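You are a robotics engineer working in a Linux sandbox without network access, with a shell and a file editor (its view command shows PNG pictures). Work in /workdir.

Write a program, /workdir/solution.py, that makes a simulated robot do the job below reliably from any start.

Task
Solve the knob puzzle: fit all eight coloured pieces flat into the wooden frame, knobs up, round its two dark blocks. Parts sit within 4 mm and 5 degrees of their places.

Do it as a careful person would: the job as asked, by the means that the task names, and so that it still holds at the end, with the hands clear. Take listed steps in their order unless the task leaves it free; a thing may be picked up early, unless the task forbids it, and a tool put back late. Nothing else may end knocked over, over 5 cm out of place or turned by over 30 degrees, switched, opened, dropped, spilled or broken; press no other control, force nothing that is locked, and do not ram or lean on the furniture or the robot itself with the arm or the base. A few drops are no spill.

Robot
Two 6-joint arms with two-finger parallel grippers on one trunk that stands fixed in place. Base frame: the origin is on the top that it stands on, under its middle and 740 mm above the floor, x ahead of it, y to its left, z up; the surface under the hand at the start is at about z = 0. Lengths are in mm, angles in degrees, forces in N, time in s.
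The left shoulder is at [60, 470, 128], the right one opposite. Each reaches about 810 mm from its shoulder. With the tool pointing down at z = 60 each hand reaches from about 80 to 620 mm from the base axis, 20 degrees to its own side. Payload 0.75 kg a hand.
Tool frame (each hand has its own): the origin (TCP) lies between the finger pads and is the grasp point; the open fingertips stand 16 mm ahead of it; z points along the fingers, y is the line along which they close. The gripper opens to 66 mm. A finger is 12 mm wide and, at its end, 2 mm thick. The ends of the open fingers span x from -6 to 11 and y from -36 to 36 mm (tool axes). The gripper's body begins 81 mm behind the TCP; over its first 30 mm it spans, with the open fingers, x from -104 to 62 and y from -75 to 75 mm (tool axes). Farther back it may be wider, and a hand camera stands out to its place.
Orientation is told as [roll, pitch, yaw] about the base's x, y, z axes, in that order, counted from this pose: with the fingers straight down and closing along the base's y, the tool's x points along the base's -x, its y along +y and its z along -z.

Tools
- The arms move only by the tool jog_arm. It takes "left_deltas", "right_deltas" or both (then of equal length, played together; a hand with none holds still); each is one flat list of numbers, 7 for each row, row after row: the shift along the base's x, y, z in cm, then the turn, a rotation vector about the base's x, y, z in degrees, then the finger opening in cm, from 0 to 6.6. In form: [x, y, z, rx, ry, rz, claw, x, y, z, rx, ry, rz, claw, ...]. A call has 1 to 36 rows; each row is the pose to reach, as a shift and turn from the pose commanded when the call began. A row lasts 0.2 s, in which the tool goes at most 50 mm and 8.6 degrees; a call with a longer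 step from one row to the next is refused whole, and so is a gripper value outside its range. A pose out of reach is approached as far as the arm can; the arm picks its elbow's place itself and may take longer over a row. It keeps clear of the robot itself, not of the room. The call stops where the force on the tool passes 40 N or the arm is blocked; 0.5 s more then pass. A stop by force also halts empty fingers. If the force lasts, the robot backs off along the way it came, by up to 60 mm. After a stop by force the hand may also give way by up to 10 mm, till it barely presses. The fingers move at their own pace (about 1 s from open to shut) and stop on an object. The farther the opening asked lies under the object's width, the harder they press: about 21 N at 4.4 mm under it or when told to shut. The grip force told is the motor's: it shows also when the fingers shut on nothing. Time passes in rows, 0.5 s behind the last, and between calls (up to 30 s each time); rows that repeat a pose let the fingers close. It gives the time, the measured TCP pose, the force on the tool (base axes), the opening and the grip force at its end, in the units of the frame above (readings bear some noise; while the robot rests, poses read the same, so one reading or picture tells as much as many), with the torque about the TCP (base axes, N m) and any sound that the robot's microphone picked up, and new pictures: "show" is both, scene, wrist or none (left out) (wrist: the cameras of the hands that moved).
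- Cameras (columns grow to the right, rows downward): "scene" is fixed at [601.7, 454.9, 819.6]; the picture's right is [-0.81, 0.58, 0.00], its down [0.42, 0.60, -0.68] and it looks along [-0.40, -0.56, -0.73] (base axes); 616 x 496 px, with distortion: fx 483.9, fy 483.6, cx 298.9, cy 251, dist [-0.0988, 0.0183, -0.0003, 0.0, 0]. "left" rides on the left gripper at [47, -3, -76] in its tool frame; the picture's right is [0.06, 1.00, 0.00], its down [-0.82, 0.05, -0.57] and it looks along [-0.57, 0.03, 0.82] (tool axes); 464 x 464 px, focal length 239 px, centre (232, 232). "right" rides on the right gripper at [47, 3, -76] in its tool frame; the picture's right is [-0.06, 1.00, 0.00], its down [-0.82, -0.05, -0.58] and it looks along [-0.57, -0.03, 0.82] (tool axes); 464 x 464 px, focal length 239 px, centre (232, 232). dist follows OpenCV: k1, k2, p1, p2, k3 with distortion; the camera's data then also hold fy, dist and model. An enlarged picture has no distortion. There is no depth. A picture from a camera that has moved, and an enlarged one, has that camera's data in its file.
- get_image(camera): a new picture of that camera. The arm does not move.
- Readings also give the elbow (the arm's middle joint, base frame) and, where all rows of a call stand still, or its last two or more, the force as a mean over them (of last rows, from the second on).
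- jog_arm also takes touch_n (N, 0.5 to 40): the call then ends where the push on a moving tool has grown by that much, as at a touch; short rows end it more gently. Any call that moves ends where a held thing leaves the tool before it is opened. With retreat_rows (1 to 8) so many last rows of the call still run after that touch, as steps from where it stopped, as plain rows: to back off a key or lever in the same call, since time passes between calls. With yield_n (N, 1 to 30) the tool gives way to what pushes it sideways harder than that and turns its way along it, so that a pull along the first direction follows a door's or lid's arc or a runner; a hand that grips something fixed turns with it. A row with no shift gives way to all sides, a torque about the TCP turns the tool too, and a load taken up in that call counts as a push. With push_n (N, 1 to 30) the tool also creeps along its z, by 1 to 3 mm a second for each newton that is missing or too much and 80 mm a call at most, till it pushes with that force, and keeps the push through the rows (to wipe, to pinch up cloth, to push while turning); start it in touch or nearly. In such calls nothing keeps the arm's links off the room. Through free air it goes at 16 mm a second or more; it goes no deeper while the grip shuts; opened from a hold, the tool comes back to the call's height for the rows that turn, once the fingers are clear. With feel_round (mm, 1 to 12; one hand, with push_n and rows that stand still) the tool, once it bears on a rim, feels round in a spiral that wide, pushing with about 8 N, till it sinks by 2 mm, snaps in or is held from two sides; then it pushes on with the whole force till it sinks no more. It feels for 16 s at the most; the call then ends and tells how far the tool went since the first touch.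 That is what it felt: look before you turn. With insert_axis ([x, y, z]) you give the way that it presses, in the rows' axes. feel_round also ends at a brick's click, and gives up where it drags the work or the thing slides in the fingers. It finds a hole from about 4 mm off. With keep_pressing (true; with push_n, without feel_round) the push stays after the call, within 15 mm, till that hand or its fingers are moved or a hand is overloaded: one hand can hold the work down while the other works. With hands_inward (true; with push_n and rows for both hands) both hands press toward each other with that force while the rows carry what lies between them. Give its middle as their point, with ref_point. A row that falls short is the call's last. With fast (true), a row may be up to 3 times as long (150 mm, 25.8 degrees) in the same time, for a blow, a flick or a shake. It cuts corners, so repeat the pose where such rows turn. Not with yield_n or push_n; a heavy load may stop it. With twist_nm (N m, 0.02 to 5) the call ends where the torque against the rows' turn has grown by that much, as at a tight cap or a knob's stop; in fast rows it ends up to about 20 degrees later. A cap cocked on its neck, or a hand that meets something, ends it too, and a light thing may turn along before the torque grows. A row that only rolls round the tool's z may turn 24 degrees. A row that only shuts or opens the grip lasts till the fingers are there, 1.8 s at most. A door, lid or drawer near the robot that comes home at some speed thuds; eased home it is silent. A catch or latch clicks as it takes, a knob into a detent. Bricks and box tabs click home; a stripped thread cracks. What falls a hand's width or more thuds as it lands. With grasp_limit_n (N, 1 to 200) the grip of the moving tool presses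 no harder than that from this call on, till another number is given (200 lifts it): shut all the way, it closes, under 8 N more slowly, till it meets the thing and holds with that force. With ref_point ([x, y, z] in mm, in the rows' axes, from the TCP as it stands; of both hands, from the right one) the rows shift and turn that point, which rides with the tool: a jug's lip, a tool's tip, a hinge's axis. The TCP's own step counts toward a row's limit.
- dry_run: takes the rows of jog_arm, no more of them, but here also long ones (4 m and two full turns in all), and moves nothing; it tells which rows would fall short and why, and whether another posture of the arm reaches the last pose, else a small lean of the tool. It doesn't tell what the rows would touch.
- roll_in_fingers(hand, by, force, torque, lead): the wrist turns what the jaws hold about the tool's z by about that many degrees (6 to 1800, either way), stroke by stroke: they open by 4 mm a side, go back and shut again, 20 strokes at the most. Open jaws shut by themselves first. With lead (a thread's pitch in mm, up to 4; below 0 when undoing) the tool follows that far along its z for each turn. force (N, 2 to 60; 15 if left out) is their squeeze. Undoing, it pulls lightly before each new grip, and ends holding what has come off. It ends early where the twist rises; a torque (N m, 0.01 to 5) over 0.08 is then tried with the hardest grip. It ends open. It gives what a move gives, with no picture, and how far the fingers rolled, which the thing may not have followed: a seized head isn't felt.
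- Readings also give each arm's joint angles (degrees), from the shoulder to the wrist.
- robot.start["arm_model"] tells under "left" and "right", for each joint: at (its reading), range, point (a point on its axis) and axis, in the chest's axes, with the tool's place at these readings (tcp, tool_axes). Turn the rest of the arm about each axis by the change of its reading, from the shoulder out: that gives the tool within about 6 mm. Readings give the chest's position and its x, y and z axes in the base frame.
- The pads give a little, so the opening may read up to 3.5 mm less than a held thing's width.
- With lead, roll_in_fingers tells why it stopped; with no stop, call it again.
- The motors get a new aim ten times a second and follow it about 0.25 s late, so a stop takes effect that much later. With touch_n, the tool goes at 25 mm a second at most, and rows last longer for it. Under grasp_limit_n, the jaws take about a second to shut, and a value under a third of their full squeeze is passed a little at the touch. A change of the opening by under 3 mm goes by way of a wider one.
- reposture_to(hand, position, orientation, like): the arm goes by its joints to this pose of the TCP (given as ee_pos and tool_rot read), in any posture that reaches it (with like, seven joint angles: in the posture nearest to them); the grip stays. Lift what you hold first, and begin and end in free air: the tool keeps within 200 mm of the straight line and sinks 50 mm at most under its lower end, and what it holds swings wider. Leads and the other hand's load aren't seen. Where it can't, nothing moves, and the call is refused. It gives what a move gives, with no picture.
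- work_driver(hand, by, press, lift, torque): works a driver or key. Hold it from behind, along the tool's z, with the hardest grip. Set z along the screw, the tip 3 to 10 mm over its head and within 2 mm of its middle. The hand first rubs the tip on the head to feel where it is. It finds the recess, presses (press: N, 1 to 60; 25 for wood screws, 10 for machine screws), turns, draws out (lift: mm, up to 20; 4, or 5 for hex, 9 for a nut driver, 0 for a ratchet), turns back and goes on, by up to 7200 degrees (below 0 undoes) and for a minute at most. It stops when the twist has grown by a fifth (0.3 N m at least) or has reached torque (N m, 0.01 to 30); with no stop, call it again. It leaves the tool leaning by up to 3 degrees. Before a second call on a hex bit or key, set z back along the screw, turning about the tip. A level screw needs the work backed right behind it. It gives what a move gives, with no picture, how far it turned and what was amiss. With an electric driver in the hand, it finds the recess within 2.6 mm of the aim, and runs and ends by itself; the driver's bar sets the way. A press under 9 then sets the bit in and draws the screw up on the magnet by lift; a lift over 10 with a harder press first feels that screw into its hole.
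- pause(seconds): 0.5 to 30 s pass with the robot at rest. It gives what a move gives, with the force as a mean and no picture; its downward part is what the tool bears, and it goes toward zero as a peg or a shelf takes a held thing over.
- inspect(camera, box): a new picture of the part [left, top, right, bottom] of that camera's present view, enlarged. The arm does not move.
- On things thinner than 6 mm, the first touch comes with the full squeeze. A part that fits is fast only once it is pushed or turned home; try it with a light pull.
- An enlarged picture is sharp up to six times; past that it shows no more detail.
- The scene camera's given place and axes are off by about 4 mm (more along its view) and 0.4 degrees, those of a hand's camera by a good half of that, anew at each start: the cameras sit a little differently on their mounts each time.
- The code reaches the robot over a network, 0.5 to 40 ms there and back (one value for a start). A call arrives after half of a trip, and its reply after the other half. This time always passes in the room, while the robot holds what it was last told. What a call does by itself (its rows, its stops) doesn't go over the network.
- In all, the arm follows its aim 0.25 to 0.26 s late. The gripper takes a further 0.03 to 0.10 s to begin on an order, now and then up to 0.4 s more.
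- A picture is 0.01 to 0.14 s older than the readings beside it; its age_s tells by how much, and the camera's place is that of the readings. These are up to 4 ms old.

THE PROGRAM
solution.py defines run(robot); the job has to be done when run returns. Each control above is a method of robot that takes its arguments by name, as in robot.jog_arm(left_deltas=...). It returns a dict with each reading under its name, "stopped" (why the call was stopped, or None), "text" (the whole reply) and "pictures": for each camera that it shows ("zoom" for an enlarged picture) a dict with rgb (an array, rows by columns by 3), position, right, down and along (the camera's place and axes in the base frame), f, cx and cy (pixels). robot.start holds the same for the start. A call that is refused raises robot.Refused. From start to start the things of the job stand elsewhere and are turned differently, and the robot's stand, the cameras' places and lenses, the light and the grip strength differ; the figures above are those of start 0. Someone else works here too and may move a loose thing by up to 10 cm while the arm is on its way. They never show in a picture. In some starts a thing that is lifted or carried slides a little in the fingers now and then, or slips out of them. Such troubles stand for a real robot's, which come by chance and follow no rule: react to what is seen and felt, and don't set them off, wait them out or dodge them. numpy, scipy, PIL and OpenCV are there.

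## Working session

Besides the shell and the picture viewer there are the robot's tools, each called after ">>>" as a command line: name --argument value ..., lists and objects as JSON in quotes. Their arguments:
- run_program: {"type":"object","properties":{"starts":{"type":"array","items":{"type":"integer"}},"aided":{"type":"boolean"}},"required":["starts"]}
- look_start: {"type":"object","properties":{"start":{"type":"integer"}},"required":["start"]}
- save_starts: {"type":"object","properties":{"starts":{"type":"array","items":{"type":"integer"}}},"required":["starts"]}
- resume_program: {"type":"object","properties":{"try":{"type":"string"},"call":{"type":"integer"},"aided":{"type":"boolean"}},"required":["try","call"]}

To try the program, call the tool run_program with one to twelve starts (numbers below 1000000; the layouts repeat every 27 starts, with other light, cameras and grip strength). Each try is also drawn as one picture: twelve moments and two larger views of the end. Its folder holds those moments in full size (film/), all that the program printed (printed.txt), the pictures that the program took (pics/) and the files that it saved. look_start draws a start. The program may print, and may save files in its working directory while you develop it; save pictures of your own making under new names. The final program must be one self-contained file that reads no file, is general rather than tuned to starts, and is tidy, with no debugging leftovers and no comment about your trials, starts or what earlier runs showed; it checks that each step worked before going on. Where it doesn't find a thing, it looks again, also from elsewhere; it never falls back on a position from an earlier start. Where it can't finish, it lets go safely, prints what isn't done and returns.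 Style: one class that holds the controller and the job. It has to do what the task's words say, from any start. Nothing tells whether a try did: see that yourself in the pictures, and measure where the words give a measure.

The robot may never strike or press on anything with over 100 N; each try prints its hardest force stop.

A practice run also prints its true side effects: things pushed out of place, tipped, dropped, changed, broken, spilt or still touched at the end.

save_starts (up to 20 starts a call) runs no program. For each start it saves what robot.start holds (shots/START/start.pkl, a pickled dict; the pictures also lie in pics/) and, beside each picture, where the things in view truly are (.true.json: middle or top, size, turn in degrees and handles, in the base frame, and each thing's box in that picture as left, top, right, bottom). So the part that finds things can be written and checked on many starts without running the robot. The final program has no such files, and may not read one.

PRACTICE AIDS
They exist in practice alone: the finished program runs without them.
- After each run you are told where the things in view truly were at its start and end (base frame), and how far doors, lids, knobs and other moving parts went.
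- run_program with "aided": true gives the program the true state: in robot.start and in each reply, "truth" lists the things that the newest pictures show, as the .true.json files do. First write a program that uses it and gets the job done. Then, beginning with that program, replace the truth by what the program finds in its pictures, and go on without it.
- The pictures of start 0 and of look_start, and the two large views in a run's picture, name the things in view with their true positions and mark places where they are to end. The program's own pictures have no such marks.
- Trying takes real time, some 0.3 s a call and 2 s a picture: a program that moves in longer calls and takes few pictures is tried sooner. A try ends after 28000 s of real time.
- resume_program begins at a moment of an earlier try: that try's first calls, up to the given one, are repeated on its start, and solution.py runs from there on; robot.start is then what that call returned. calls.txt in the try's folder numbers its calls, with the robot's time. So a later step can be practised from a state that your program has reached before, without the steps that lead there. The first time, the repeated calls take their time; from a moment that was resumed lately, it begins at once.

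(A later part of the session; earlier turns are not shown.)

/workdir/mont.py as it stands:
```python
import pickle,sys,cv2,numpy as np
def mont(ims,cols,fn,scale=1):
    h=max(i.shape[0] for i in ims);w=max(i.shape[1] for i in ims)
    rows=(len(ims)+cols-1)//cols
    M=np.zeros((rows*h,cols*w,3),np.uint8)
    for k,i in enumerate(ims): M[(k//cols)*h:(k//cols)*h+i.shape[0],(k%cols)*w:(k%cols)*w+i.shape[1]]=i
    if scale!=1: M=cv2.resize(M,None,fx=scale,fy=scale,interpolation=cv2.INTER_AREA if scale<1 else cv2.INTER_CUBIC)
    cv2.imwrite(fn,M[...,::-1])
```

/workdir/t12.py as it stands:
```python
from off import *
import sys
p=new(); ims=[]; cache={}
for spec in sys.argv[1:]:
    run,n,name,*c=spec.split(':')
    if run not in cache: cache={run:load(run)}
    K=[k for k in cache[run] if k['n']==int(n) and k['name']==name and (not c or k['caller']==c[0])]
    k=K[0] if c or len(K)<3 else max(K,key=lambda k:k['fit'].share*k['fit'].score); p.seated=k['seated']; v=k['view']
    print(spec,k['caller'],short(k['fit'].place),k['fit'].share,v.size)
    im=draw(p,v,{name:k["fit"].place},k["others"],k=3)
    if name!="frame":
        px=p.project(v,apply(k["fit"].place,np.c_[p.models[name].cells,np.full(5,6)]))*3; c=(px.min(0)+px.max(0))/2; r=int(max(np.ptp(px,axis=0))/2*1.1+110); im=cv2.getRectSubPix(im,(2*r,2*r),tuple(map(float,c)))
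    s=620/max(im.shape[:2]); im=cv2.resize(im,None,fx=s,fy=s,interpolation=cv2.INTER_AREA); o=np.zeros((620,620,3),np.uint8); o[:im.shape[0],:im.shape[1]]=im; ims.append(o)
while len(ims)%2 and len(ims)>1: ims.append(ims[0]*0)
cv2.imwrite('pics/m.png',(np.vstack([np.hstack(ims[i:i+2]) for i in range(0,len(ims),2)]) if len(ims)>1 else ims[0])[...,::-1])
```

```bash
cd /workdir && cp main.py v2.py && for s in 4 5 7 9 13 10; do echo == $s; grep -E "PLAN|TROUBLE|UNSEATED|SAYS|dry|SIGHT|FREE|None" runs/020_start$s/dev.txt | cut -c1-150 | awk '/SIGHT/{ if ($0 ~ /up 1[4-9]|up 2/) next } {print}'; done
```

```text
== 4
  24 PLAN yellow right 228 lean 0 True 0.7 cpu2
  65   SIGHT [0.9 0.3 0.5 y0.1 t0.1] aside 1.0 up 0.6 TRUE[ 292.3 -140.    92. ] z10 t0
  77 PLAN blue right 240 lean 0 True 0.7 cpu3
 117   SIGHT [0.9 -0.9 -0.2 y-0.1 t0.1] aside 1.3 up -0.2 TRUE[ 315.3 -178.6   92. ] z10 t0
 129 PLAN orange right 108 lean 0 True 0.7 cpu3
 166   SIGHT [1.1 -1.0 0.4 y-0.1 t0.5] aside 1.5 up 0.6 TRUE[ 276. -200.   93.] z10 t0
 178 PLAN purple right 108 lean 0 True 0.7 cpu3
 219   SIGHT [1.0 -0.5 0.0 y-0.2 t1.0] aside 1.2 up 0.3 TRUE[ 298.4 -239.3   92. ] z10 t0
 231 PLAN white right 180 lean 0 True 1.4 cpu4
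 274   SIGHT [1.1 -0.8 6.1 y0.1 t0.3] aside 1.4 up 6.4 TRUE[ 337. -217.   93.] z16 t0
 288   SIGHT [-0.4 -0.4 0.2 y-0.1 t0.1] aside 0.6 up 0.2 TRUE[ 337. -219.   93.] z10 t0
 300 PLAN green right 348 lean 10 True 2.6 cpu4
 336   SIGHT [0.5 -0.7 -0.4 y-0.0 t0.2] aside 0.9 up -0.2 TRUE[ 376.6 -196.7   92. ] z10 t0
 348 PLAN red right 144 lean 28 True 5.5 cpu4
 392   SIGHT [0.7 -0.8 0.2 y0.1 t0.9] aside 1.1 up 0.7 TRUE[ 374.  -136.5   93. ] z10 t1
 404 PLAN pink right 288 lean 20 True 2.7 cpu6
 445   SIGHT [1.3 -0.9 6.7 y-0.4 t0.3] aside 1.7 up 6.9 TRUE[ 334. -137.   93.] z16 t0
 458   SIGHT [-0.1 0.1 0.5 y-0.4 t0.5] aside 0.2 up 0.8 TRUE[ 333. -138.   93.] z10 t1
== 5
  24 PLAN yellow right 144 lean 0 True 0.8 cpu2
  64   SIGHT [0.4 0.3 1.2 y0.2 t0.9] aside 0.6 up 1.2 TRUE[ 330.1 -154.     6. ] z10 t1
  76 PLAN blue right 252 lean 0 True 0.7 cpu2
 115     check_grip blue [289.4 -171.1 13.3 y5.3 t3.8] sh0.95 n59 sc53 FREE 1.73 t3.8 TRUE[ 292.1 -178.     6. ] z10 t4
 115   SIGHT [0.2 0.7 2.1 y-0.1 t3.8] aside 0.7 up 5.0 TRUE[ 292.1 -178.     6. ] z10 t4
 130     check_grip blue [289.4 -170.4 12.9 y4.8 t4.4] sh0.88 n53 sc44 FREE 1.81 t4.4 TRUE[ 292.9 -177.8    5. ] z10 t5
 130   SIGHT [0.4 1.3 2.6 y-0.6 t4.4] aside 1.4 up 5.9 TRUE[ 292.9 -177.8    5. ] z10 t5
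 143   SIGHT [0.6 0.7 0.6 y-0.4 t1.3] aside 1.0 up 1.0 TRUE[ 292.9 -176.8    5. ] z10 t2
 154     UNSEATED yellow [0.6 0.7 0.0 y-0.1 t0.0] sh0.54 n40 sc23 aside1.0 free [0.1 0.8 3.0 y-0.1 t1.3] up3.6 2.61 TRUE[ 330.  -152.9    5. ] z10 t0
 155 PLAN yellow right 204 lean 0 True 0.8 cpu3
 194   SIGHT [0.6 0.5 6.9 y0.2 t0.4] aside 0.9 up 6.9 TRUE[ 330.1 -153.     6. ] z16 t0
 210   SIGHT [0.4 0.3 1.6 y0.4 t1.2] aside 0.6 up 1.6 TRUE[ 330.1 -153.     6. ] z10 t1
 222 PLAN orange right 108 lean 28 True 3.5 cpu3
 262   SIGHT [-0.6 0.3 0.6 y-0.1 t1.0] aside 0.7 up 1.3 TRUE[ 266.9 -139.1    6. ] z10 t1
 274 PLAN purple right 108 lean 10 True 1.8 cpu3
 313   SIGHT [0.5 0.4 -0.2 y-0.5 t0.9] aside 0.8 up 0.2 TRUE[ 230.2 -162.9    5. ] z10 t1
 325 PLAN white right 204 lean 0 True 0.6 cpu3
 365   SIGHT [0.4 0.9 0.6 y0.1 t0.7] aside 1.1 up 0.8 TRUE[ 255.1 -199.7    5. ] z10 t0
 377 PLAN red right 288 lean 20 True 2.6 cpu4
 418   SIGHT [0.6 0.8 0.5 y0.4 t0.6] aside 1.1 up 0.8 TRUE[ 338.  -232.9    6. ] z10 t1
 430 PLAN pink right 24 lean 20 True 3.7 cpu6
 471   SIGHT [0.4 0.4 0.8 y0.1 t0.6] aside 0.6 up 0.9 TRUE[ 334. -193.    6.] z10 t2
 483 PLAN green right 144 lean 28 True 6.2 cpu5
 525     check_grip green [270.5 -232.7 9.8 y8.0 t1.1] sh1.00 n32 sc31 FREE 1.49 t1.1 TRUE[ 279.3 -238.5    8. ] z10 t2
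 525   SIGHT [0.1 1.2 1.1 y1.9 t1.1] aside 1.9 up 1.8 TRUE[ 279.3 -238.5    8. ] z10 t2
== 7
  11   locate scene yellow None TRUE[ 551.9 -303.5  153. ] z0 t0
  12   locate scene yellow None TRUE[ 551.9 -303.5  153. ] z0 t0
  13   locate scene yellow None TRUE[ 551.9 -303.5  153. ] z0 t0
  25     UNSEATED yellow [0.0 0.0 0.0 y0.0 t0.0] sh0.00 n0 sc0 aside0.0 free [0.0 0.0 0.0 y0.0 t0.0] up0.0 0.00 TRUE[ 551.9 -303.5  153. ] z0 t0
  25   locate right yellow None TRUE[ 551.9 -303.5  153. ] z0 t0
  30   locate scene yellow None TRUE[ 551.9 -303.5  153. ] z0 t0
  31   locate scene yellow None TRUE[ 551.9 -303.5  153. ] z0 t0
  32   locate scene yellow None TRUE[ 551.9 -303.5  153. ] z0 t0
  40 PLAN red right 240 lean 0 True 0.8 cpu2
  48 TROUBLE RuntimeError('the red piece was lost from sight')
  58   locate scene yellow None TRUE[ 551.9 -303.5  153. ] z0 t0
  59   locate scene yellow None TRUE[ 551.9 -303.5  153. ] z0 t0
  60   locate scene yellow None TRUE[ 551.9 -303.5  153. ] z0 t0
  72     UNSEATED yellow [0.0 0.0 0.0 y0.0 t0.0] sh0.00 n0 sc0 aside0.0 free [0.0 0.0 0.0 y0.0 t0.0] up0.0 0.00 TRUE[ 551.9 -303.5  153. ] z0 t0
  72   locate right yellow None TRUE[ 551.9 -303.5  153. ] z0 t0
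  77   locate scene yellow None TRUE[ 551.9 -303.5  153. ] z0 t0
  78   locate scene yellow None TRUE[ 551.9 -303.5  153. ] z0 t0
  79   locate scene yellow None TRUE[ 551.9 -303.5  153. ] z0 t0
  87 PLAN yellow right 144 lean 0 True 0.8 cpu1
 127   SIGHT [0.5 0.3 6.4 y-0.0 t0.3] aside 0.6 up 6.4 TRUE[ 421.2 -115.9   11. ] z16 t0
 140   SIGHT [0.9 0.2 1.5 y0.1 t0.1] aside 0.9 up 1.5 TRUE[ 421.2 -115.9   11. ] z11 t0
 152 PLAN blue right 168 lean 10 True 1.6 cpu2
 195   SIGHT [0.3 0.3 0.3 y0.1 t0.9] aside 0.4 up 0.5 TRUE[ 385.1 -142.7   11. ] z10 t0
 207 PLAN orange right 120 lean 0 True 0.7 cpu2
 248     check_grip orange [355.5 -105.0 10.0 y11.1 t5.2] sh0.92 n55 sc45 FREE 1.52 t5.2 TRUE[ 357.2 -108.4   11. ] z11 t1
 248   SIGHT [-1.1 -0.6 1.9 y0.0 t5.0] aside 1.3 up 3.8 TRUE[ 357.2 -108.4   11. ] z11 t1
 260 PLAN purple right 0 lean 28 True 6.5 cpu3
 300   SIGHT [-0.2 -0.0 0.0 y0.1 t0.4] aside 0.2 up 0.0 TRUE[ 322.3 -136.1   11. ] z10 t1
 312 PLAN green right 24 lean 0 True 0.7 cpu3
 350   SIGHT [0.8 1.0 0.1 y0.3 t0.2] aside 1.3 up 0.2 TRUE[ 377.7 -205.9   11. ] z10 t0
 362 PLAN pink right 132 lean 28 True 3.9 cpu3
 400   SIGHT [0.4 1.4 0.9 y-0.1 t0.8] aside 1.4 up 1.0 TRUE[ 429. -154.   11.] z10 t0
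 415 PLAN white left 324 lean 28 False 9.5 cpu5
 454 PLAN white right 192 lean 0 True 0.6 cpu5
 495   SIGHT [0.4 0.7 0.9 y-0.9 t0.7] aside 1.0 up 0.9 TRUE[ 350.3 -169.5   10. ] z10 t2
 507 PLAN red right 96 lean 0 True 1.5 cpu5
 551   SIGHT [0.4 0.1 0.6 y0.2 t1.0] aside 0.5 up 0.9 TRUE[ 436.9 -193.8   11. ] z10 t1
== 9
  10   locate scene pink None TRUE[ 307.  125. -142.] z0 t0
  11   locate scene pink None TRUE[ 307.  125. -142.] z0 t0
  12   locate scene pink None TRUE[ 307.  125. -142.] z0 t0
  18   locate scene green None TRUE[193.3  72.9 -23. ] z0 t0
  19   locate scene green None TRUE[193.3  72.9 -23. ] z0 t0
  20   locate scene green None TRUE[193.3  72.9 -23. ] z0 t0
  27     UNSEATED pink [0.0 0.0 0.0 y-0.0 t0.0] sh0.00 n0 sc0 aside0.0 free [0.0 0.0 0.0 y-0.0 t0.0] up0.0 0.00 TRUE[ 307.  125. -142.] z0 t0
  27     UNSEATED green [0.0 0.0 0.0 y-0.0 t0.0] sh0.00 n0 sc0 aside0.0 free [0.0 0.0 -0.0 y-0.0 t0.0] up-0.0 0.00 TRUE[193.3  72.9 -23. ] z0 t0
  27   locate right pink None TRUE[ 307.  125. -142.] z0 t0
  27   locate right green None TRUE[193.3  72.9 -23. ] z0 t0
  32   locate scene pink None TRUE[ 307.  125. -142.] z0 t0
  33   locate scene pink None TRUE[ 307.  125. -142.] z0 t0
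  34   locate scene pink None TRUE[ 307.  125. -142.] z0 t0
  35   locate scene green None TRUE[193.3  72.9 -23. ] z0 t0
  36   locate scene green None TRUE[193.3  72.9 -23. ] z0 t0
  37   locate scene green None TRUE[193.3  72.9 -23. ] z0 t0
  44   locate right pink None TRUE[ 307.  125. -142.] z0 t0
  46   locate right pink None TRUE[ 307.  125. -142.] z0 t0
  48   locate right pink None TRUE[ 307.  125. -142.] z0 t0
  50   locate right green None TRUE[193.3  72.9 -23. ] z0 t0
  52   locate right green None TRUE[193.3  72.9 -23. ] z0 t0
  54   locate right green None TRUE[193.3  72.9 -23. ] z0 t0
  63   locate right green None TRUE[193.3  72.9 -23. ] z0 t0
  65   locate right green None TRUE[193.3  72.9 -23. ] z0 t0
  67   locate right green None TRUE[193.3  72.9 -23. ] z0 t0
  74   locate right green None TRUE[193.3  72.9 -23. ] z0 t0
  76   locate right green None TRUE[193.3  72.9 -23. ] z0 t0
  78   locate right green None TRUE[193.3  72.9 -23. ] z0 t0
  85   locate right green None TRUE[193.3  72.9 -23. ] z0 t0
  87   locate right green None TRUE[193.3  72.9 -23. ] z0 t0
  89   locate right green None TRUE[193.3  72.9 -23. ] z0 t0
 103 PLAN red right 216 lean 0 True 0.8 cpu2
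 143   SIGHT [0.1 0.6 1.0 y-0.1 t0.4] aside 0.7 up 1.1 TRUE[ 341.  -370.7  -92. ] z10 t0
 155 PLAN yellow right 204 lean 0 True 0.7 cpu3
 207 PLAN blue right 144 lean 20 True 2.6 cpu3
 246     check_grip blue [402.6 -328.6 9.1 y-92.1 t2.2] sh1.00 n44 sc43 FREE 1.50 t2.2 TRUE[ 402.5 -332.5  -93. ] z9 t3
 246   SIGHT [-1.3 0.5 -0.4 y-1.4 t2.3] aside 1.8 up -0.2 TRUE[ 402.5 -332.5  -93. ] z9 t3
 258 PLAN orange right 120 lean 0 True 0.7 cpu4
 264 PLAN orange right 120 lean 0 True 0.7 cpu4
 303   SIGHT [-0.6 0.8 0.4 y-0.2 t0.2] aside 1.1 up 0.4 TRUE[ 443.  -313.3  -91. ] z10 t0
 315 PLAN purple right 324 lean 28 True 7.4 cpu3
 368 PLAN pink right 48 lean 28 True 4.8 cpu4
 407   SIGHT [0.0 0.9 0.0 y0.8 t0.8] aside 1.1 up 0.3 TRUE[ 382. -372.  -91.] z10 t0
 419 PLAN white right 108 lean 28 True 3.6 cpu6
 463   SIGHT [0.1 -0.1 0.5 y-0.4 t0.6] aside 0.4 up 0.9 TRUE[ 383.7 -292.   -92. ] z10 t1
 475 PLAN green right 252 lean 10 True 1.6 cpu6
 518   SIGHT [-0.8 0.2 0.2 y0.2 t0.2] aside 0.9 up 0.4 TRUE[ 343.7 -309.6  -92. ] z11 t1
== 13
  24 PLAN red right 240 lean 0 True 0.8 cpu2
  65   SIGHT [0.1 0.8 0.2 y-0.3 t0.4] aside 0.9 up 0.4 TRUE[ 308.  -337.5  -87. ] z10 t1
  77 PLAN pink right 348 lean 10 True 1.7 cpu2
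 117   SIGHT [-0.3 -0.8 0.9 y-0.1 t0.7] aside 0.9 up 1.1 TRUE[ 347. -336.  -86.] z10 t0
 128     UNSEATED pink [-0.3 -0.3 0.0 y-0.2 t0.0] sh0.66 n61 sc32 aside0.5 free [-1.4 0.3 4.8 y1.5 t6.4] up7.0 1.98 TRUE[ 347. -336.  -87.] z10 t0
 129 PLAN pink right 156 lean 0 True 0.8 cpu2
 139     pick pink [344.2 -336.8 13.9 y-87.6 t2.7] sh0.93 n77 sc64 FREE 1.45 t2.7 TRUE[ 347. -336.  -87.] z10 t0
 171   SIGHT [-0.6 0.9 0.7 y0.3 t0.0] aside 1.2 up 0.7 TRUE[ 348. -335.  -86.] z10 t0
 183 PLAN yellow right 144 lean 10 True 2.4 cpu3
 223   SIGHT [-0.2 0.6 5.9 y0.2 t0.6] aside 0.7 up 6.1 TRUE[ 387.5 -333.   -87. ] z15 t1
 238   SIGHT [0.1 1.1 0.4 y-0.1 t0.3] aside 1.1 up 0.4 TRUE[ 387.5 -333.   -87. ] z10 t0
 250 PLAN blue right 24 lean 28 True 7.3 cpu3
 292   SIGHT [0.4 1.2 0.7 y-0.7 t0.5] aside 1.4 up 0.8 TRUE[ 365.5 -294.5  -87. ] z10 t0
 304 PLAN orange right 120 lean 0 True 0.7 cpu3
 342   SIGHT [-0.1 0.3 0.8 y0.3 t1.5] aside 0.4 up 1.8 TRUE[ 405. -272.  -87.] z10 t1
 354 PLAN purple right 288 lean 20 True 3.2 cpu4
 392     check_grip purple [383.7 -236.3 15.3 y-87.7 t1.5] sh1.00 n33 sc31 FREE 1.59 t1.5 TRUE[ 383.5 -232.5  -87. ] z16 t1
 392   SIGHT [-0.9 1.4 3.7 y0.1 t1.5] aside 1.7 up 4.2 TRUE[ 383.5 -232.5  -87. ] z16 t1
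 404 PLAN white right 348 lean 20 True 3.6 cpu5
 446   SIGHT [-0.6 1.7 0.8 y0.3 t0.7] aside 2.0 up 1.2 TRUE[ 344. -255.  -87.] z10 t1
 458 PLAN green right 24 lean 0 True 1.3 cpu6
 498     check_grip green [303.5 -276.8 17.8 y-88.5 t2.1] sh0.95 n58 sc53 FREE 2.60 t2.1 TRUE[ 304.4 -277.3  -88. ] z10 t5
 498   SIGHT [-0.8 0.1 4.7 y-0.6 t2.2] aside 0.9 up 6.1 TRUE[ 304.4 -277.3  -88. ] z10 t5
 510     check_grip green [304.0 -276.4 17.6 y-88.0 t2.3] sh0.97 n57 sc52 FREE 2.41 t2.3 TRUE[ 305.5 -276.5  -87. ] z10 t5
 510   SIGHT [-1.3 0.6 5.0 y-0.0 t2.4] aside 1.4 up 6.7 TRUE[ 305.5 -276.5  -87. ] z10 t5
 524     check_grip green [303.2 -277.1 17.6 y-88.5 t2.4] sh0.98 n57 sc54 FREE 1.38 t2.4 TRUE[ 305.5 -277.5  -87. ] z10 t5
 524   SIGHT [-0.6 0.2 5.5 y-0.4 t2.5] aside 0.8 up 6.9 TRUE[ 305.5 -277.5  -87. ] z10 t5
 525 TROUBLE RuntimeError('the green piece does not go in')
 558 PLAN green right 252 lean 0 True 0.7 cpu6
 599   SIGHT [-0.5 0.3 0.2 y0.1 t0.5] aside 0.6 up 0.4 TRUE[ 305.5 -277.5  -87. ] z10 t1
== 10
  24 PLAN red right 180 lean 20 True 6.2 cpu1
  82 PLAN pink right 120 lean 20 True 2.8 cpu1
 121   SIGHT [0.1 -1.0 9.7 y0.3 t0.2] aside 1.1 up 9.7 TRUE[ 540. -141.   76.] z20 t0
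 135   SIGHT [-0.4 1.6 -0.4 y-0.2 t0.8] aside 1.7 up -0.1 TRUE[ 538. -141.   77.] z10 t1
 147 PLAN yellow right 300 lean -10 True 3.1 cpu2
 190   SIGHT [0.3 -0.5 6.3 y0.8 t0.1] aside 0.6 up 6.3 TRUE[ 501.8 -131.7   77. ] z16 t0
 204   SIGHT [-0.3 0.8 1.7 y0.5 t0.7] aside 1.0 up 1.9 TRUE[ 501.8 -130.7   77. ] z10 t1
 216 PLAN blue right 180 lean 10 True 1.6 cpu2
 260   SIGHT [0.8 -1.2 0.4 y-0.1 t0.3] aside 1.5 up 0.5 TRUE[ 512.3 -175.1   76. ] z10 t0
 272 PLAN orange right 168 lean 0 True 0.7 cpu3
 313   SIGHT [0.6 -0.1 1.0 y-0.2 t1.2] aside 0.6 up 1.4 TRUE[ 467.6 -184.2   76. ] z10 t0
 325 PLAN purple right 240 lean 28 True 4.2 cpu3
 331 PLAN purple right 252 lean 0 True 1.1 cpu3
   dry: right hand would fall short: row 5 (row 5: the arm would meet the robot's body; short by 13.0 mm and 0.0 degrees; no clear posture reaches the
   dry: right hand would fall short: row 7 (row 7: the arm would meet the robot's body; short by 35.0 mm and 1.0 degrees; no clear posture reaches the
 339 PLAN purple right 240 lean 28 True 4.2 cpu3
 379   SIGHT [0.2 -1.0 1.1 y-1.4 t0.6] aside 1.4 up 1.3 TRUE[ 478.8 -228.1   75. ] z10 t1
 391 PLAN green right 156 lean 10 True 2.7 cpu3
 433   SIGHT [-0.5 -0.2 -0.7 y-0.6 t0.1] aside 0.6 up -0.7 TRUE[ 565.  -208.5   77. ] z11 t0
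   dry: right hand would fall short: row 12, 13 (row 12: joint 5 at its end (1 is at the shoulder); short by 6.0 mm and 14.0 degrees; another posture 
 449 PLAN white left 24 lean 28 False 9.8 cpu5
 488 PLAN white right 156 lean 0 True 1.0 cpu4
 531   SIGHT [0.4 -0.4 1.5 y-0.6 t0.5] aside 0.8 up 1.6 TRUE[ 522.2 -218.4   76. ] z10 t3
```

```bash
cd /workdir && grep -E "LOWER|SIGHT" runs/020_start4/dev.txt | cut -c1-190 | head -42; sed -n '/458 PLAN green/,/525 TROUBLE/p' runs/020_start13/dev.txt | cut -c1-190;  sed -n '/ 40 PLAN red/,/48 TROUBLE/p' runs/020_start7/dev.txt | cut -c1-190
```

```text
  55   SIGHT [0.0 -0.7 20.6 y0.1 t0.2] aside 0.7 up 20.7 TRUE[ 293.3 -141.    92. ] z30 t0
  63   LOWER yellow (0.6 -0.3 12.0 F-1) (-0.0 -0.1 9.3 F-0) (0.3 0.2 6.8 F-1) (-1.2 0.1 4.2 F-1) (-1.1 0.6 1.6 F0) (0.3 -0.2 0.3 F1)
  65   SIGHT [0.9 0.3 0.5 y0.1 t0.1] aside 1.0 up 0.6 TRUE[ 292.3 -140.    92. ] z10 t0
 106   SIGHT [0.9 -0.1 18.9 y-0.4 t0.1] aside 1.2 up 18.9 TRUE[ 314.3 -178.6   92. ] z29 t0
 115   LOWER blue (0.8 -0.2 12.9 F-0) (0.2 -0.2 9.5 F-0) (0.1 -0.6 6.8 F-1) (0.5 0.4 4.8 F-0) (0.8 -0.5 2.3 F-0) (1.2 -1.0 0.3 F2)
 117   SIGHT [0.9 -0.9 -0.2 y-0.1 t0.1] aside 1.3 up -0.2 TRUE[ 315.3 -178.6   92. ] z10 t0
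 157   SIGHT [0.8 -0.7 20.1 y-0.2 t0.2] aside 1.1 up 20.2 TRUE[ 276.  -200.7   92. ] z30 t0
 164   LOWER orange (-1.7 0.4 11.8 F-1) (-1.2 0.5 9.5 F-1) (0.5 -1.1 7.8 F-0) (-0.7 0.7 4.1 F-1) (0.8 -0.5 3.6 F1) (1.2 -0.8 -0.2 F-1)
 166   SIGHT [1.1 -1.0 0.4 y-0.1 t0.5] aside 1.5 up 0.6 TRUE[ 276. -200.   93.] z10 t0
 209   SIGHT [0.3 0.3 19.8 y-0.1 t0.3] aside 0.5 up 19.9 TRUE[ 297.4 -239.3   92. ] z29 t0
 217   LOWER purple (-0.3 0.3 11.5 F-1) (-0.4 0.2 8.4 F-1) (-0.5 0.9 5.6 F-0) (-0.3 0.7 3.6 F-1) (-0.1 -0.1 1.7 F-0) (0.2 -0.4 0.4 F3)
 219   SIGHT [1.0 -0.5 0.0 y-0.2 t1.0] aside 1.2 up 0.3 TRUE[ 298.4 -239.3   92. ] z10 t0
 261   SIGHT [-0.5 -0.4 20.0 y-0.4 t0.2] aside 0.9 up 20.0 TRUE[ 336.7 -219.    92. ] z30 t0
 272   LOWER white (0.4 -0.1 12.7 F-0) (0.4 0.8 9.3 F-0) (-0.7 0.9 7.3 F-1) (0.8 -0.6 6.7 F1) (1.1 -0.9 6.4 F6)
 274   SIGHT [1.1 -0.8 6.1 y0.1 t0.3] aside 1.4 up 6.4 TRUE[ 337. -217.   93.] z16 t0
 277   SIGHT [1.6 -1.2 19.4 y-0.2 t0.3] aside 2.0 up 19.5 TRUE[ 337. -217.   93.] z29 t0
 286   LOWER white (0.5 -0.6 12.6 F-0) (0.3 -0.8 10.2 F-0) (-0.2 -0.7 6.5 F-1) (1.4 -1.1 5.9 F1) (-0.3 -0.9 1.8 F1) (-0.5 -0.1 0.0 F-0)
 288   SIGHT [-0.4 -0.4 0.2 y-0.1 t0.1] aside 0.6 up 0.2 TRUE[ 337. -219.   93.] z10 t0
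 327   SIGHT [0.3 -0.1 20.4 y-0.0 t0.1] aside 0.3 up 20.4 TRUE[ 375.6 -196.7   92. ] z30 t1
 334   LOWER green (0.5 -0.6 11.3 F0) (0.6 -0.8 8.0 F-0) (0.2 0.4 6.5 F-0) (0.6 0.1 4.0 F-1) (-0.8 0.7 1.3 F-0) (0.9 -0.6 -0.1 F3)
 336   SIGHT [0.5 -0.7 -0.4 y-0.0 t0.2] aside 0.9 up -0.2 TRUE[ 376.6 -196.7   92. ] z10 t0
 380   SIGHT [0.8 -0.8 20.1 y0.2 t0.1] aside 1.2 up 20.1 TRUE[ 374.  -136.5   93. ] z30 t1
 390   LOWER red (-0.4 0.3 11.3 F-1) (-0.5 -0.6 8.6 F-1) (0.6 0.3 5.6 F-1) (-0.2 -0.4 3.6 F-1) (0.2 -0.0 0.6 F-0) (1.0 -0.6 0.8 F0)
 392   SIGHT [0.7 -0.8 0.2 y0.1 t0.9] aside 1.1 up 0.7 TRUE[ 374.  -136.5   93. ] z10 t1
 434   SIGHT [0.4 0.1 19.9 y-0.5 t0.1] aside 0.6 up 19.9 TRUE[ 333. -138.   92.] z29 t0
 443   LOWER pink (0.6 -0.6 13.6 F-0) (0.8 -1.1 12.0 F-0) (1.2 -0.9 8.6 F-0) (0.7 -0.4 6.8 F0) (0.8 -0.6 6.6 F2)
 445   SIGHT [1.3 -0.9 6.7 y-0.4 t0.3] aside 1.7 up 6.9 TRUE[ 334. -137.   93.] z16 t0
 448   SIGHT [1.4 -1.8 19.5 y0.1 t0.4] aside 2.3 up 19.5 TRUE[ 335. -137.   93.] z29 t0
 456   LOWER pink (-0.2 -0.3 12.3 F-1) (0.8 -0.9 11.9 F-1) (0.1 -0.7 8.6 F0) (0.6 -0.1 6.3 F-1) (0.8 -0.7 3.2 F1) (0.1 0.1 1.0 F-0)
 458   SIGHT [-0.1 0.1 0.5 y-0.4 t0.5] aside 0.2 up 0.8 TRUE[ 333. -138.   93.] z10 t1
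 458 PLAN green right 24 lean 0 True 1.3 cpu6
 463   locate right green [200.1 46.8 5.4 y-102.7 t0.1] sh1.00 n92 sc84 TRUE[ 200.    49.5 -103. ] z0 t0
 467     pick green [200.0 46.7 5.6 y-102.8 t0.2] sh1.00 n90 sc85 near 1.01 t0.9 TRUE[ 200.    49.5 -103. ] z0 t0
 470     pick green [199.9 46.9 5.4 y-102.9 t0.2] sh1.00 n87 sc80 near 1.01 t1.0 TRUE[ 200.    49.5 -103. ] z0 t0
 474     check_grip green [200.1 46.6 5.4 y-103.1 t0.2] sh1.00 n64 sc58 near 1.01 t1.8 TRUE[ 200.    49.5 -103. ] z0 t0
 480     check_grip green [304.8 -276.8 63.6 y-86.7 t0.3] sh1.00 n64 sc59 near 1.01 t1.3 TRUE[ 305.7 -276.7  -86. ] z60 t0
 480     fit sight [354.1 -295.2 3.2 y-87.4 t0.3] sh0.92 n265 sc228 [0.07, 0.11, 0.23]
 484     check_grip green [302.1 -277.4 54.1 y-87.0 t0.7] sh0.98 n63 sc60 near 1.00 t1.5 TRUE[ 303.7 -277.7  -86. ] z50 t0
 484     fit sight [353.5 -295.4 2.9 y-87.5 t0.1] sh0.92 n253 sc215 [0.06, 0.11, 0.21]
 487     check_grip green [302.4 -277.0 32.7 y-87.7 t0.4] sh1.00 n64 sc62 near 1.00 t0.7 TRUE[ 303.5 -276.5  -87. ] z29 t0
 487     fit sight [353.7 -295.8 3.2 y-87.7 t0.1] sh0.97 n188 sc168 [0.06, 0.11, 0.2]
 487   SIGHT [-0.8 -0.6 19.5 y0.0 t0.3] aside 1.0 up 19.6 TRUE[ 303.5 -276.5  -87. ] z29 t0
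 490     settle 0.5 2 [-0.5  0.2 -0.2  0.   0.2  0.2]
 496   LOWER green (-1.6 0.8 12.6 F-0) (0.6 0.1 10.7 F-1) (-1.5 0.3 8.0 F-1) (-0.5 0.2 6.5 F-1) (0.0 0.5 2.2 F3) (-0.0 0.8 2.1 F4)
 498     check_grip green [303.5 -276.8 17.8 y-88.5 t2.1] sh0.95 n58 sc53 FREE 2.60 t2.1 TRUE[ 304.4 -277.3  -88. ] z10 t5
 498     fit sight [354.1 -295.7 3.1 y-87.8 t0.1] sh0.92 n140 sc121 [0.06, 0.14, 0.2]
 498   SIGHT [-0.8 0.1 4.7 y-0.6 t2.2] aside 0.9 up 6.1 TRUE[ 304.4 -277.3  -88. ] z10 t5
 501     check_grip green [305.5 -274.8 34.1 y-87.9 t2.2] sh0.94 n59 sc52 near 1.08 t3.7 TRUE[ 307.5 -275.5  -87. ] z26 t5
 501     fit sight [354.0 -295.4 3.1 y-87.8 t0.0] sh0.95 n177 sc158 [0.06, 0.11, 0.2]
 501   SIGHT [-2.4 2.4 21.0 y-0.1 t2.2] aside 3.4 up 22.3 TRUE[ 307.5 -275.5  -87. ] z26 t5
 502     settle 0.5 0 [ 0.3  0.1 -0.6 -0.1 -0.2  0. ]
 508   LOWER green (-0.1 -0.3 12.8 F-0) (-0.4 0.4 10.5 F-0) (-1.5 1.5 9.0 F-1) (-0.6 0.2 6.3 F0) (0.0 0.8 4.5 F4) (-0.3 0.7 2.7 F9)
 510     check_grip green [304.0 -276.4 17.6 y-88.0 t2.3] sh0.97 n57 sc52 FREE 2.41 t2.3 TRUE[ 305.5 -276.5  -87. ] z10 t5
 510     fit sight [354.1 -295.9 2.6 y-88.0 t0.1] sh0.93 n133 sc117 [0.06, 0.15, 0.22]
 510   SIGHT [-1.3 0.6 5.0 y-0.0 t2.4] aside 1.4 up 6.7 TRUE[ 305.5 -276.5  -87. ] z10 t5
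 513     check_grip green [305.7 -274.2 33.4 y-87.8 t2.5] sh0.92 n57 sc48 near 1.04 t6.7 TRUE[ 307.5 -274.5  -87. ] z25 t5
 513     fit sight [353.8 -295.7 2.6 y-87.9 t0.1] sh0.94 n168 sc148 [0.06, 0.11, 0.2]
 513   SIGHT [-3.1 2.7 20.9 y0.1 t2.6] aside 4.2 up 22.7 TRUE[ 307.5 -274.5  -87. ] z25 t5
 516     settle 0.5 2 [ 0.3  0.2 -1.1 -0.4  0.1  0.1]
 522   LOWER green (-1.3 1.2 12.1 F-0) (-0.1 -0.4 8.9 F-2) (0.0 0.3 5.8 F-2) (0.0 0.5 5.3 F2) (-0.1 0.4 5.1 F8) (0.2 0.7 3.2 F11)
 524     check_grip green [303.2 -277.1 17.6 y-88.5 t2.4] sh0.98 n57 sc54 FREE 1.38 t2.4 TRUE[ 305.5 -277.5  -87. ] z10 t5
 524     fit sight [353.7 -296.0 2.1 y-88.1 t0.1] sh0.91 n124 sc106 [0.06, 0.15, 0.23]
 524   SIGHT [-0.6 0.2 5.5 y-0.4 t2.5] aside 0.8 up 6.9 TRUE[ 305.5 -277.5  -87. ] z10 t5
 525 TROUBLE RuntimeError('the green piece does not go in')
  40 PLAN red right 240 lean 0 True 0.8 cpu2
  45   locate right red [170.6 -44.5 -5.0 y62.4 t3.9] sh1.00 n89 sc83 TRUE[173.9 -48.5  63. ] z0 t0
  48     pick red [170.6 -44.5 -5.0 y62.4 t3.9] sh0.00 n0 sc0 near 0.00 t3.9 TRUE[128.6   5.5  41. ] z0 t0
  48 TROUBLE RuntimeError('the red piece was lost from sight')
```

```bash
cd /workdir && python3 t12.py 020_start5:154:yellow:seat_of 020_start13:128:pink:seat_of 020_start7:11:yellow 020_start13:510:green:check_grip
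```

```text
020_start5:154:yellow:seat_of seat_of [328.8 -145.3 10.8 y5.8 t0.0] 0.5405405405405406 [464 464]
020_start13:128:pink:seat_of seat_of [345.0 -335.6 13.3 y-87.0 t0.0] 0.6559139784946236 [464 464]
020_start7:11:yellow locate [536.1 -303.3 -1.1 y152.1 t2.2] 0.4782608695652174 [616 500]
020_start13:510:green:check_grip check_grip [304.1 -276.6 16.0 y-88.2 t0.3] 0.5901639344262295 [464 464]
```

View /workdir/pics/m.png

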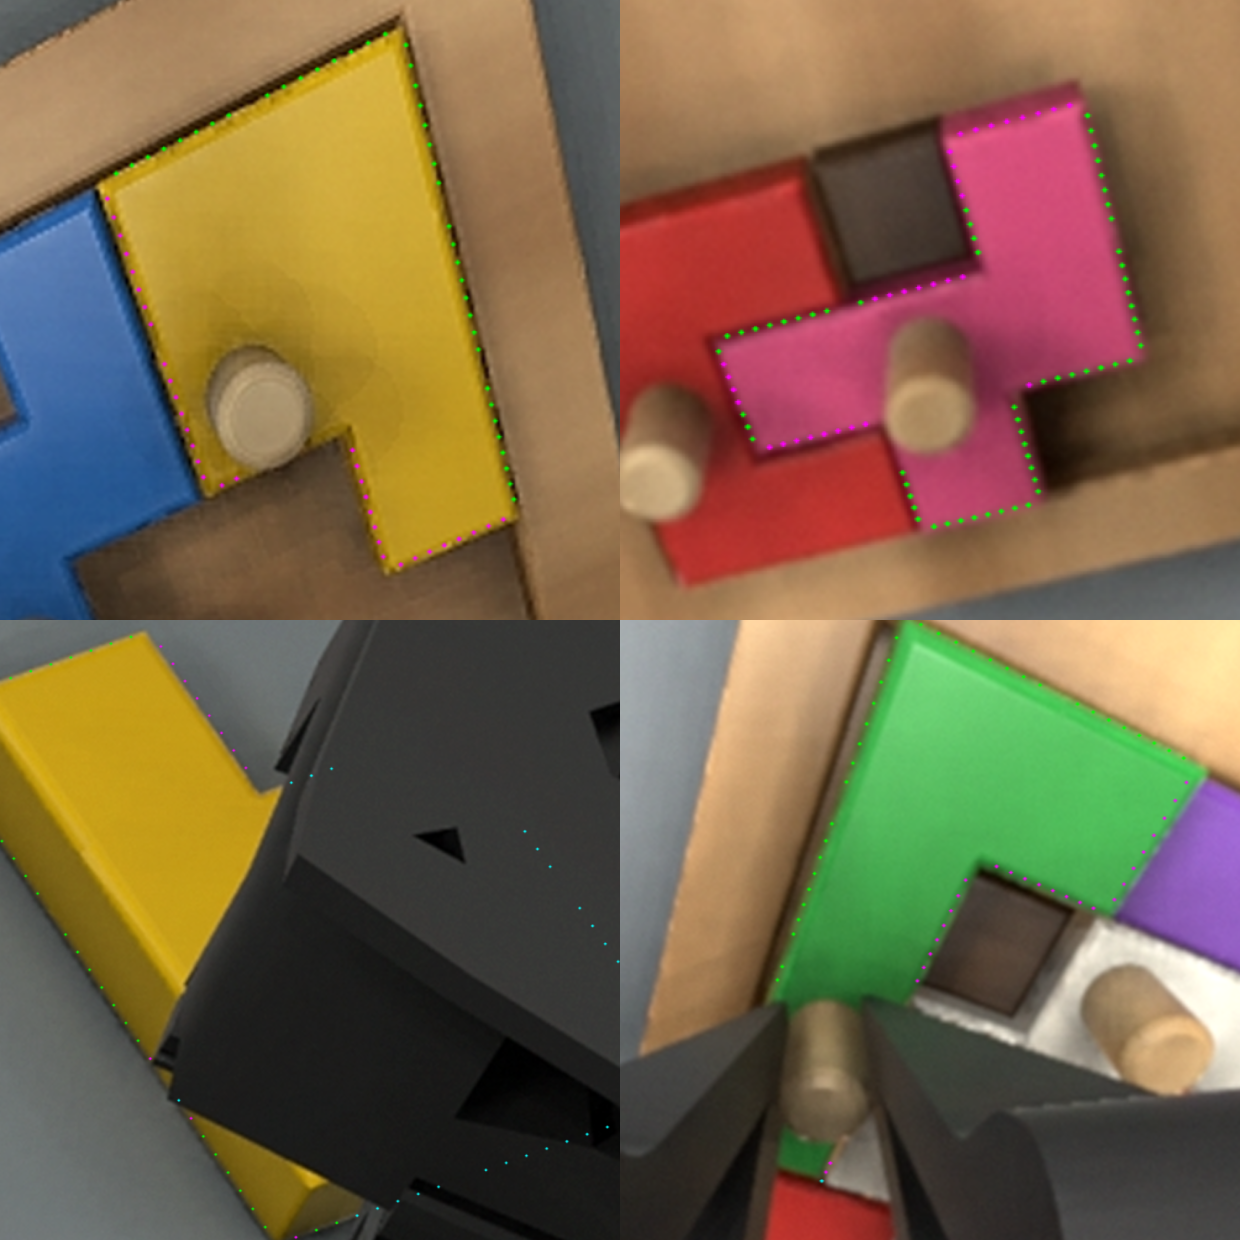

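```bash
cd /workdir && ls runs/020_start9/pics/*.png | grep -v zoom | head -14; sed -n 1,60p runs/020_start9/dev.txt | grep -v None | cut -c1-150; python3 - <<'EOF'
import glob,cv2
from mont import mont
fs=[f for f in sorted(glob.glob('/workdir/runs/020_start9/pics/*.png')) if 'zoom' not in f and '000_' not in f]
fs=[fs[0]]+fs[3:8]
print(fs)
mont([cv2.resize(cv2.imread(f)[...,::-1],(500,450)) for f in fs],3,'/workdir/pics/m.png')
EOF
```

```text
runs/020_start9/pics/000_left.png
runs/020_start9/pics/000_right.png
runs/020_start9/pics/000_scene.png
runs/020_start9/pics/008_scene.png
runs/020_start9/pics/029_right.png
runs/020_start9/pics/036_scene.png
runs/020_start9/pics/048_right.png
runs/020_start9/pics/068_right.png
runs/020_start9/pics/082_right.png
runs/020_start9/pics/095_right.png
runs/020_start9/pics/111_left.png
runs/020_start9/pics/125_right.png
runs/020_start9/pics/144_right.png
runs/020_start9/pics/148_right.png
   8   locate scene frame [399.9 -328.2 -1.8 y-91.1 t0.1] sh1.00 n352 sc322 TRUE[ 391. -332.  -91.] z0 t0
   9   locate scene red [379.4 -88.1 -0.1 y-13.3 t0.1] sh1.00 n86 sc81 TRUE[371.6 -92.7 -14. ] z0 t0
  13   locate scene yellow [290.7 -77.3 1.5 y162.0 t1.4] sh1.00 n69 sc67 TRUE[283.5 -82.1 162. ] z0 t0
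  14   locate scene blue [39.2 -250.2 -0.1 y-41.6 t0.1] sh1.00 n86 sc79 TRUE[  29.9 -253.7  -42. ] z0 t0
  15   locate scene orange [240.1 -180.1 -0.1 y-118.4 t0.1] sh0.96 n80 sc66 TRUE[ 231.5 -184.7 -119. ] z0 t0
  16   locate scene purple [442.0 -538.7 0.0 y127.2 t0.2] sh0.99 n82 sc72 TRUE[ 432. -546.  127.] z0 t0
  17   locate scene white [474.2 2.5 -0.1 y135.5 t0.1] sh0.88 n68 sc54 TRUE[467.1  -2.1 135. ] z0 t0
  25   locate right frame [397.0 -330.9 2.2 y-92.0 t1.6] sh0.98 n320 sc301 TRUE[ 391. -332.  -91.] z0 t0
  27     fit overview [397.0 -331.0 2.2 y-92.0 t1.8] sh0.94 n307 sc280 [0.07, 0.05, 0.16]
  27     UNSEATED pink [0.0 0.0 0.0 y-0.0 t0.0] sh0.00 n0 sc0 aside0.0 free [0.0 0.0 0.0 y-0.0 t0.0] up0.0 0.00 TRUE[ 307.  125. -142.] z0 t0
  27     UNSEATED green [0.0 0.0 0.0 y-0.0 t0.0] sh0.00 n0 sc0 aside0.0 free [0.0 0.0 -0.0 y-0.0 t0.0] up-0.0 0.00 TRUE[193.3  72.9 -23. ] z0 t0
  27 OVERVIEW [391.4 -330.3 1.7 y-91.1 t0.0] [0.8 1.6 0. ] -0.9 [ 49.5   1.5 -79.3] {0: 702, 1: 586} seated 0 bias [0.01, 0.15, -0.02, 0.01, 0.01, 0.0
  61   locate right pink [302.8 131.1 3.8 y-142.5 t0.2] sh1.00 n57 sc53 TRUE[ 307.  125. -142.] z0 t0
  99   locate left green [184.9 78.9 6.4 y-24.5 t2.6] sh0.96 n85 sc78 TRUE[193.3  72.9 -23. ] z0 t0
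 103 PLAN red right 216 lean 0 True 0.8 cpu2
 109   locate right red [370.0 -87.3 2.0 y-13.2 t0.0] sh1.00 n90 sc83 TRUE[371.6 -92.7 -14. ] z0 t0
 112     pick red [369.4 -86.7 1.2 y-13.2 t0.2] sh1.00 n81 sc77 near 1.01 t0.7 TRUE[371.6 -92.7 -14. ] z0 t0
 115     pick red [369.4 -86.6 1.2 y-13.2 t0.2] sh0.99 n75 sc72 near 1.00 t0.5 TRUE[371.6 -92.7 -14. ] z0 t0
 119     check_grip red [369.2 -86.2 1.2 y-13.1 t0.2] sh0.98 n58 sc56 near 1.00 t0.5 TRUE[371.6 -92.7 -14. ] z0 t0
 125     check_grip red [341.4 -367.8 62.2 y-91.0 t0.6] sh0.88 n52 sc43 near 1.05 t4.7 TRUE[ 341.  -369.7  -92. ] z60 t1
 125     fit sight [391.3 -329.8 1.8 y-90.9 t0.3] sh0.94 n123 sc113 [0.1, 0.14, 0.31]
 129     check_grip red [341.0 -369.0 51.9 y-91.1 t0.2] sh0.91 n53 sc46 near 1.00 t0.3 TRUE[ 340.  -370.7  -92. ] z50 t0
 129     fit sight [391.8 -329.8 1.9 y-90.9 t0.0] sh0.91 n77 sc68 [0.12, 0.19, 0.31]
 132     check_grip red [341.5 -369.2 32.1 y-90.6 t0.2] sh0.85 n50 sc40 near 1.05 t2.3 TRUE[ 341.  -371.8  -91. ] z30 t0
 132     fit sight [391.6 -329.6 1.8 y-90.8 t0.0] sh0.86 n71 sc60 [0.12, 0.18, 0.37]
 132   SIGHT [0.4 0.4 20.3 y0.2 t0.2] aside 0.6 up 20.4 TRUE[ 341.  -371.8  -91. ] z30 t0
 135     settle 0.5 2 [-0.2 -0.6 -0.6 -0.2  0.1  0.1]
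 141   LOWER red (0.5 -0.2 12.2 F-1) (0.3 -0.2 9.4 F-0) (0.3 -0.2 6.2 F-2) (0.3 -0.3 3.5 F-0) (-0.3 0.9 2.4 F0) (0.1 0.2 0.2 F0)
 143     check_grip red [341.9 -368.9 12.4 y-90.9 t0.3] sh0.95 n52 sc45 near 1.01 t0.9 TRUE[ 341.  -370.7  -92. ] z10 t0
 143     fit sight [391.9 -329.5 1.5 y-90.8 t0.1] sh0.89 n64 sc55 [0.13, 0.17, 0.32]
 143   SIGHT [0.1 0.6 1.0 y-0.1 t0.4] aside 0.7 up 1.1 TRUE[ 341.  -370.7  -92. ] z10 t0
['/workdir/runs/020_start9/pics/008_scene.png', '/workdir/runs/020_start9/pics/048_right.png', '/workdir/runs/020_start9/pics/068_right.png', '/workdir/runs/020_start9/pics/082_right.png', '/workdir/runs/020_start9/pics/095_right.png', '/workdir/runs/020_start9/pics/111_left.png']
```

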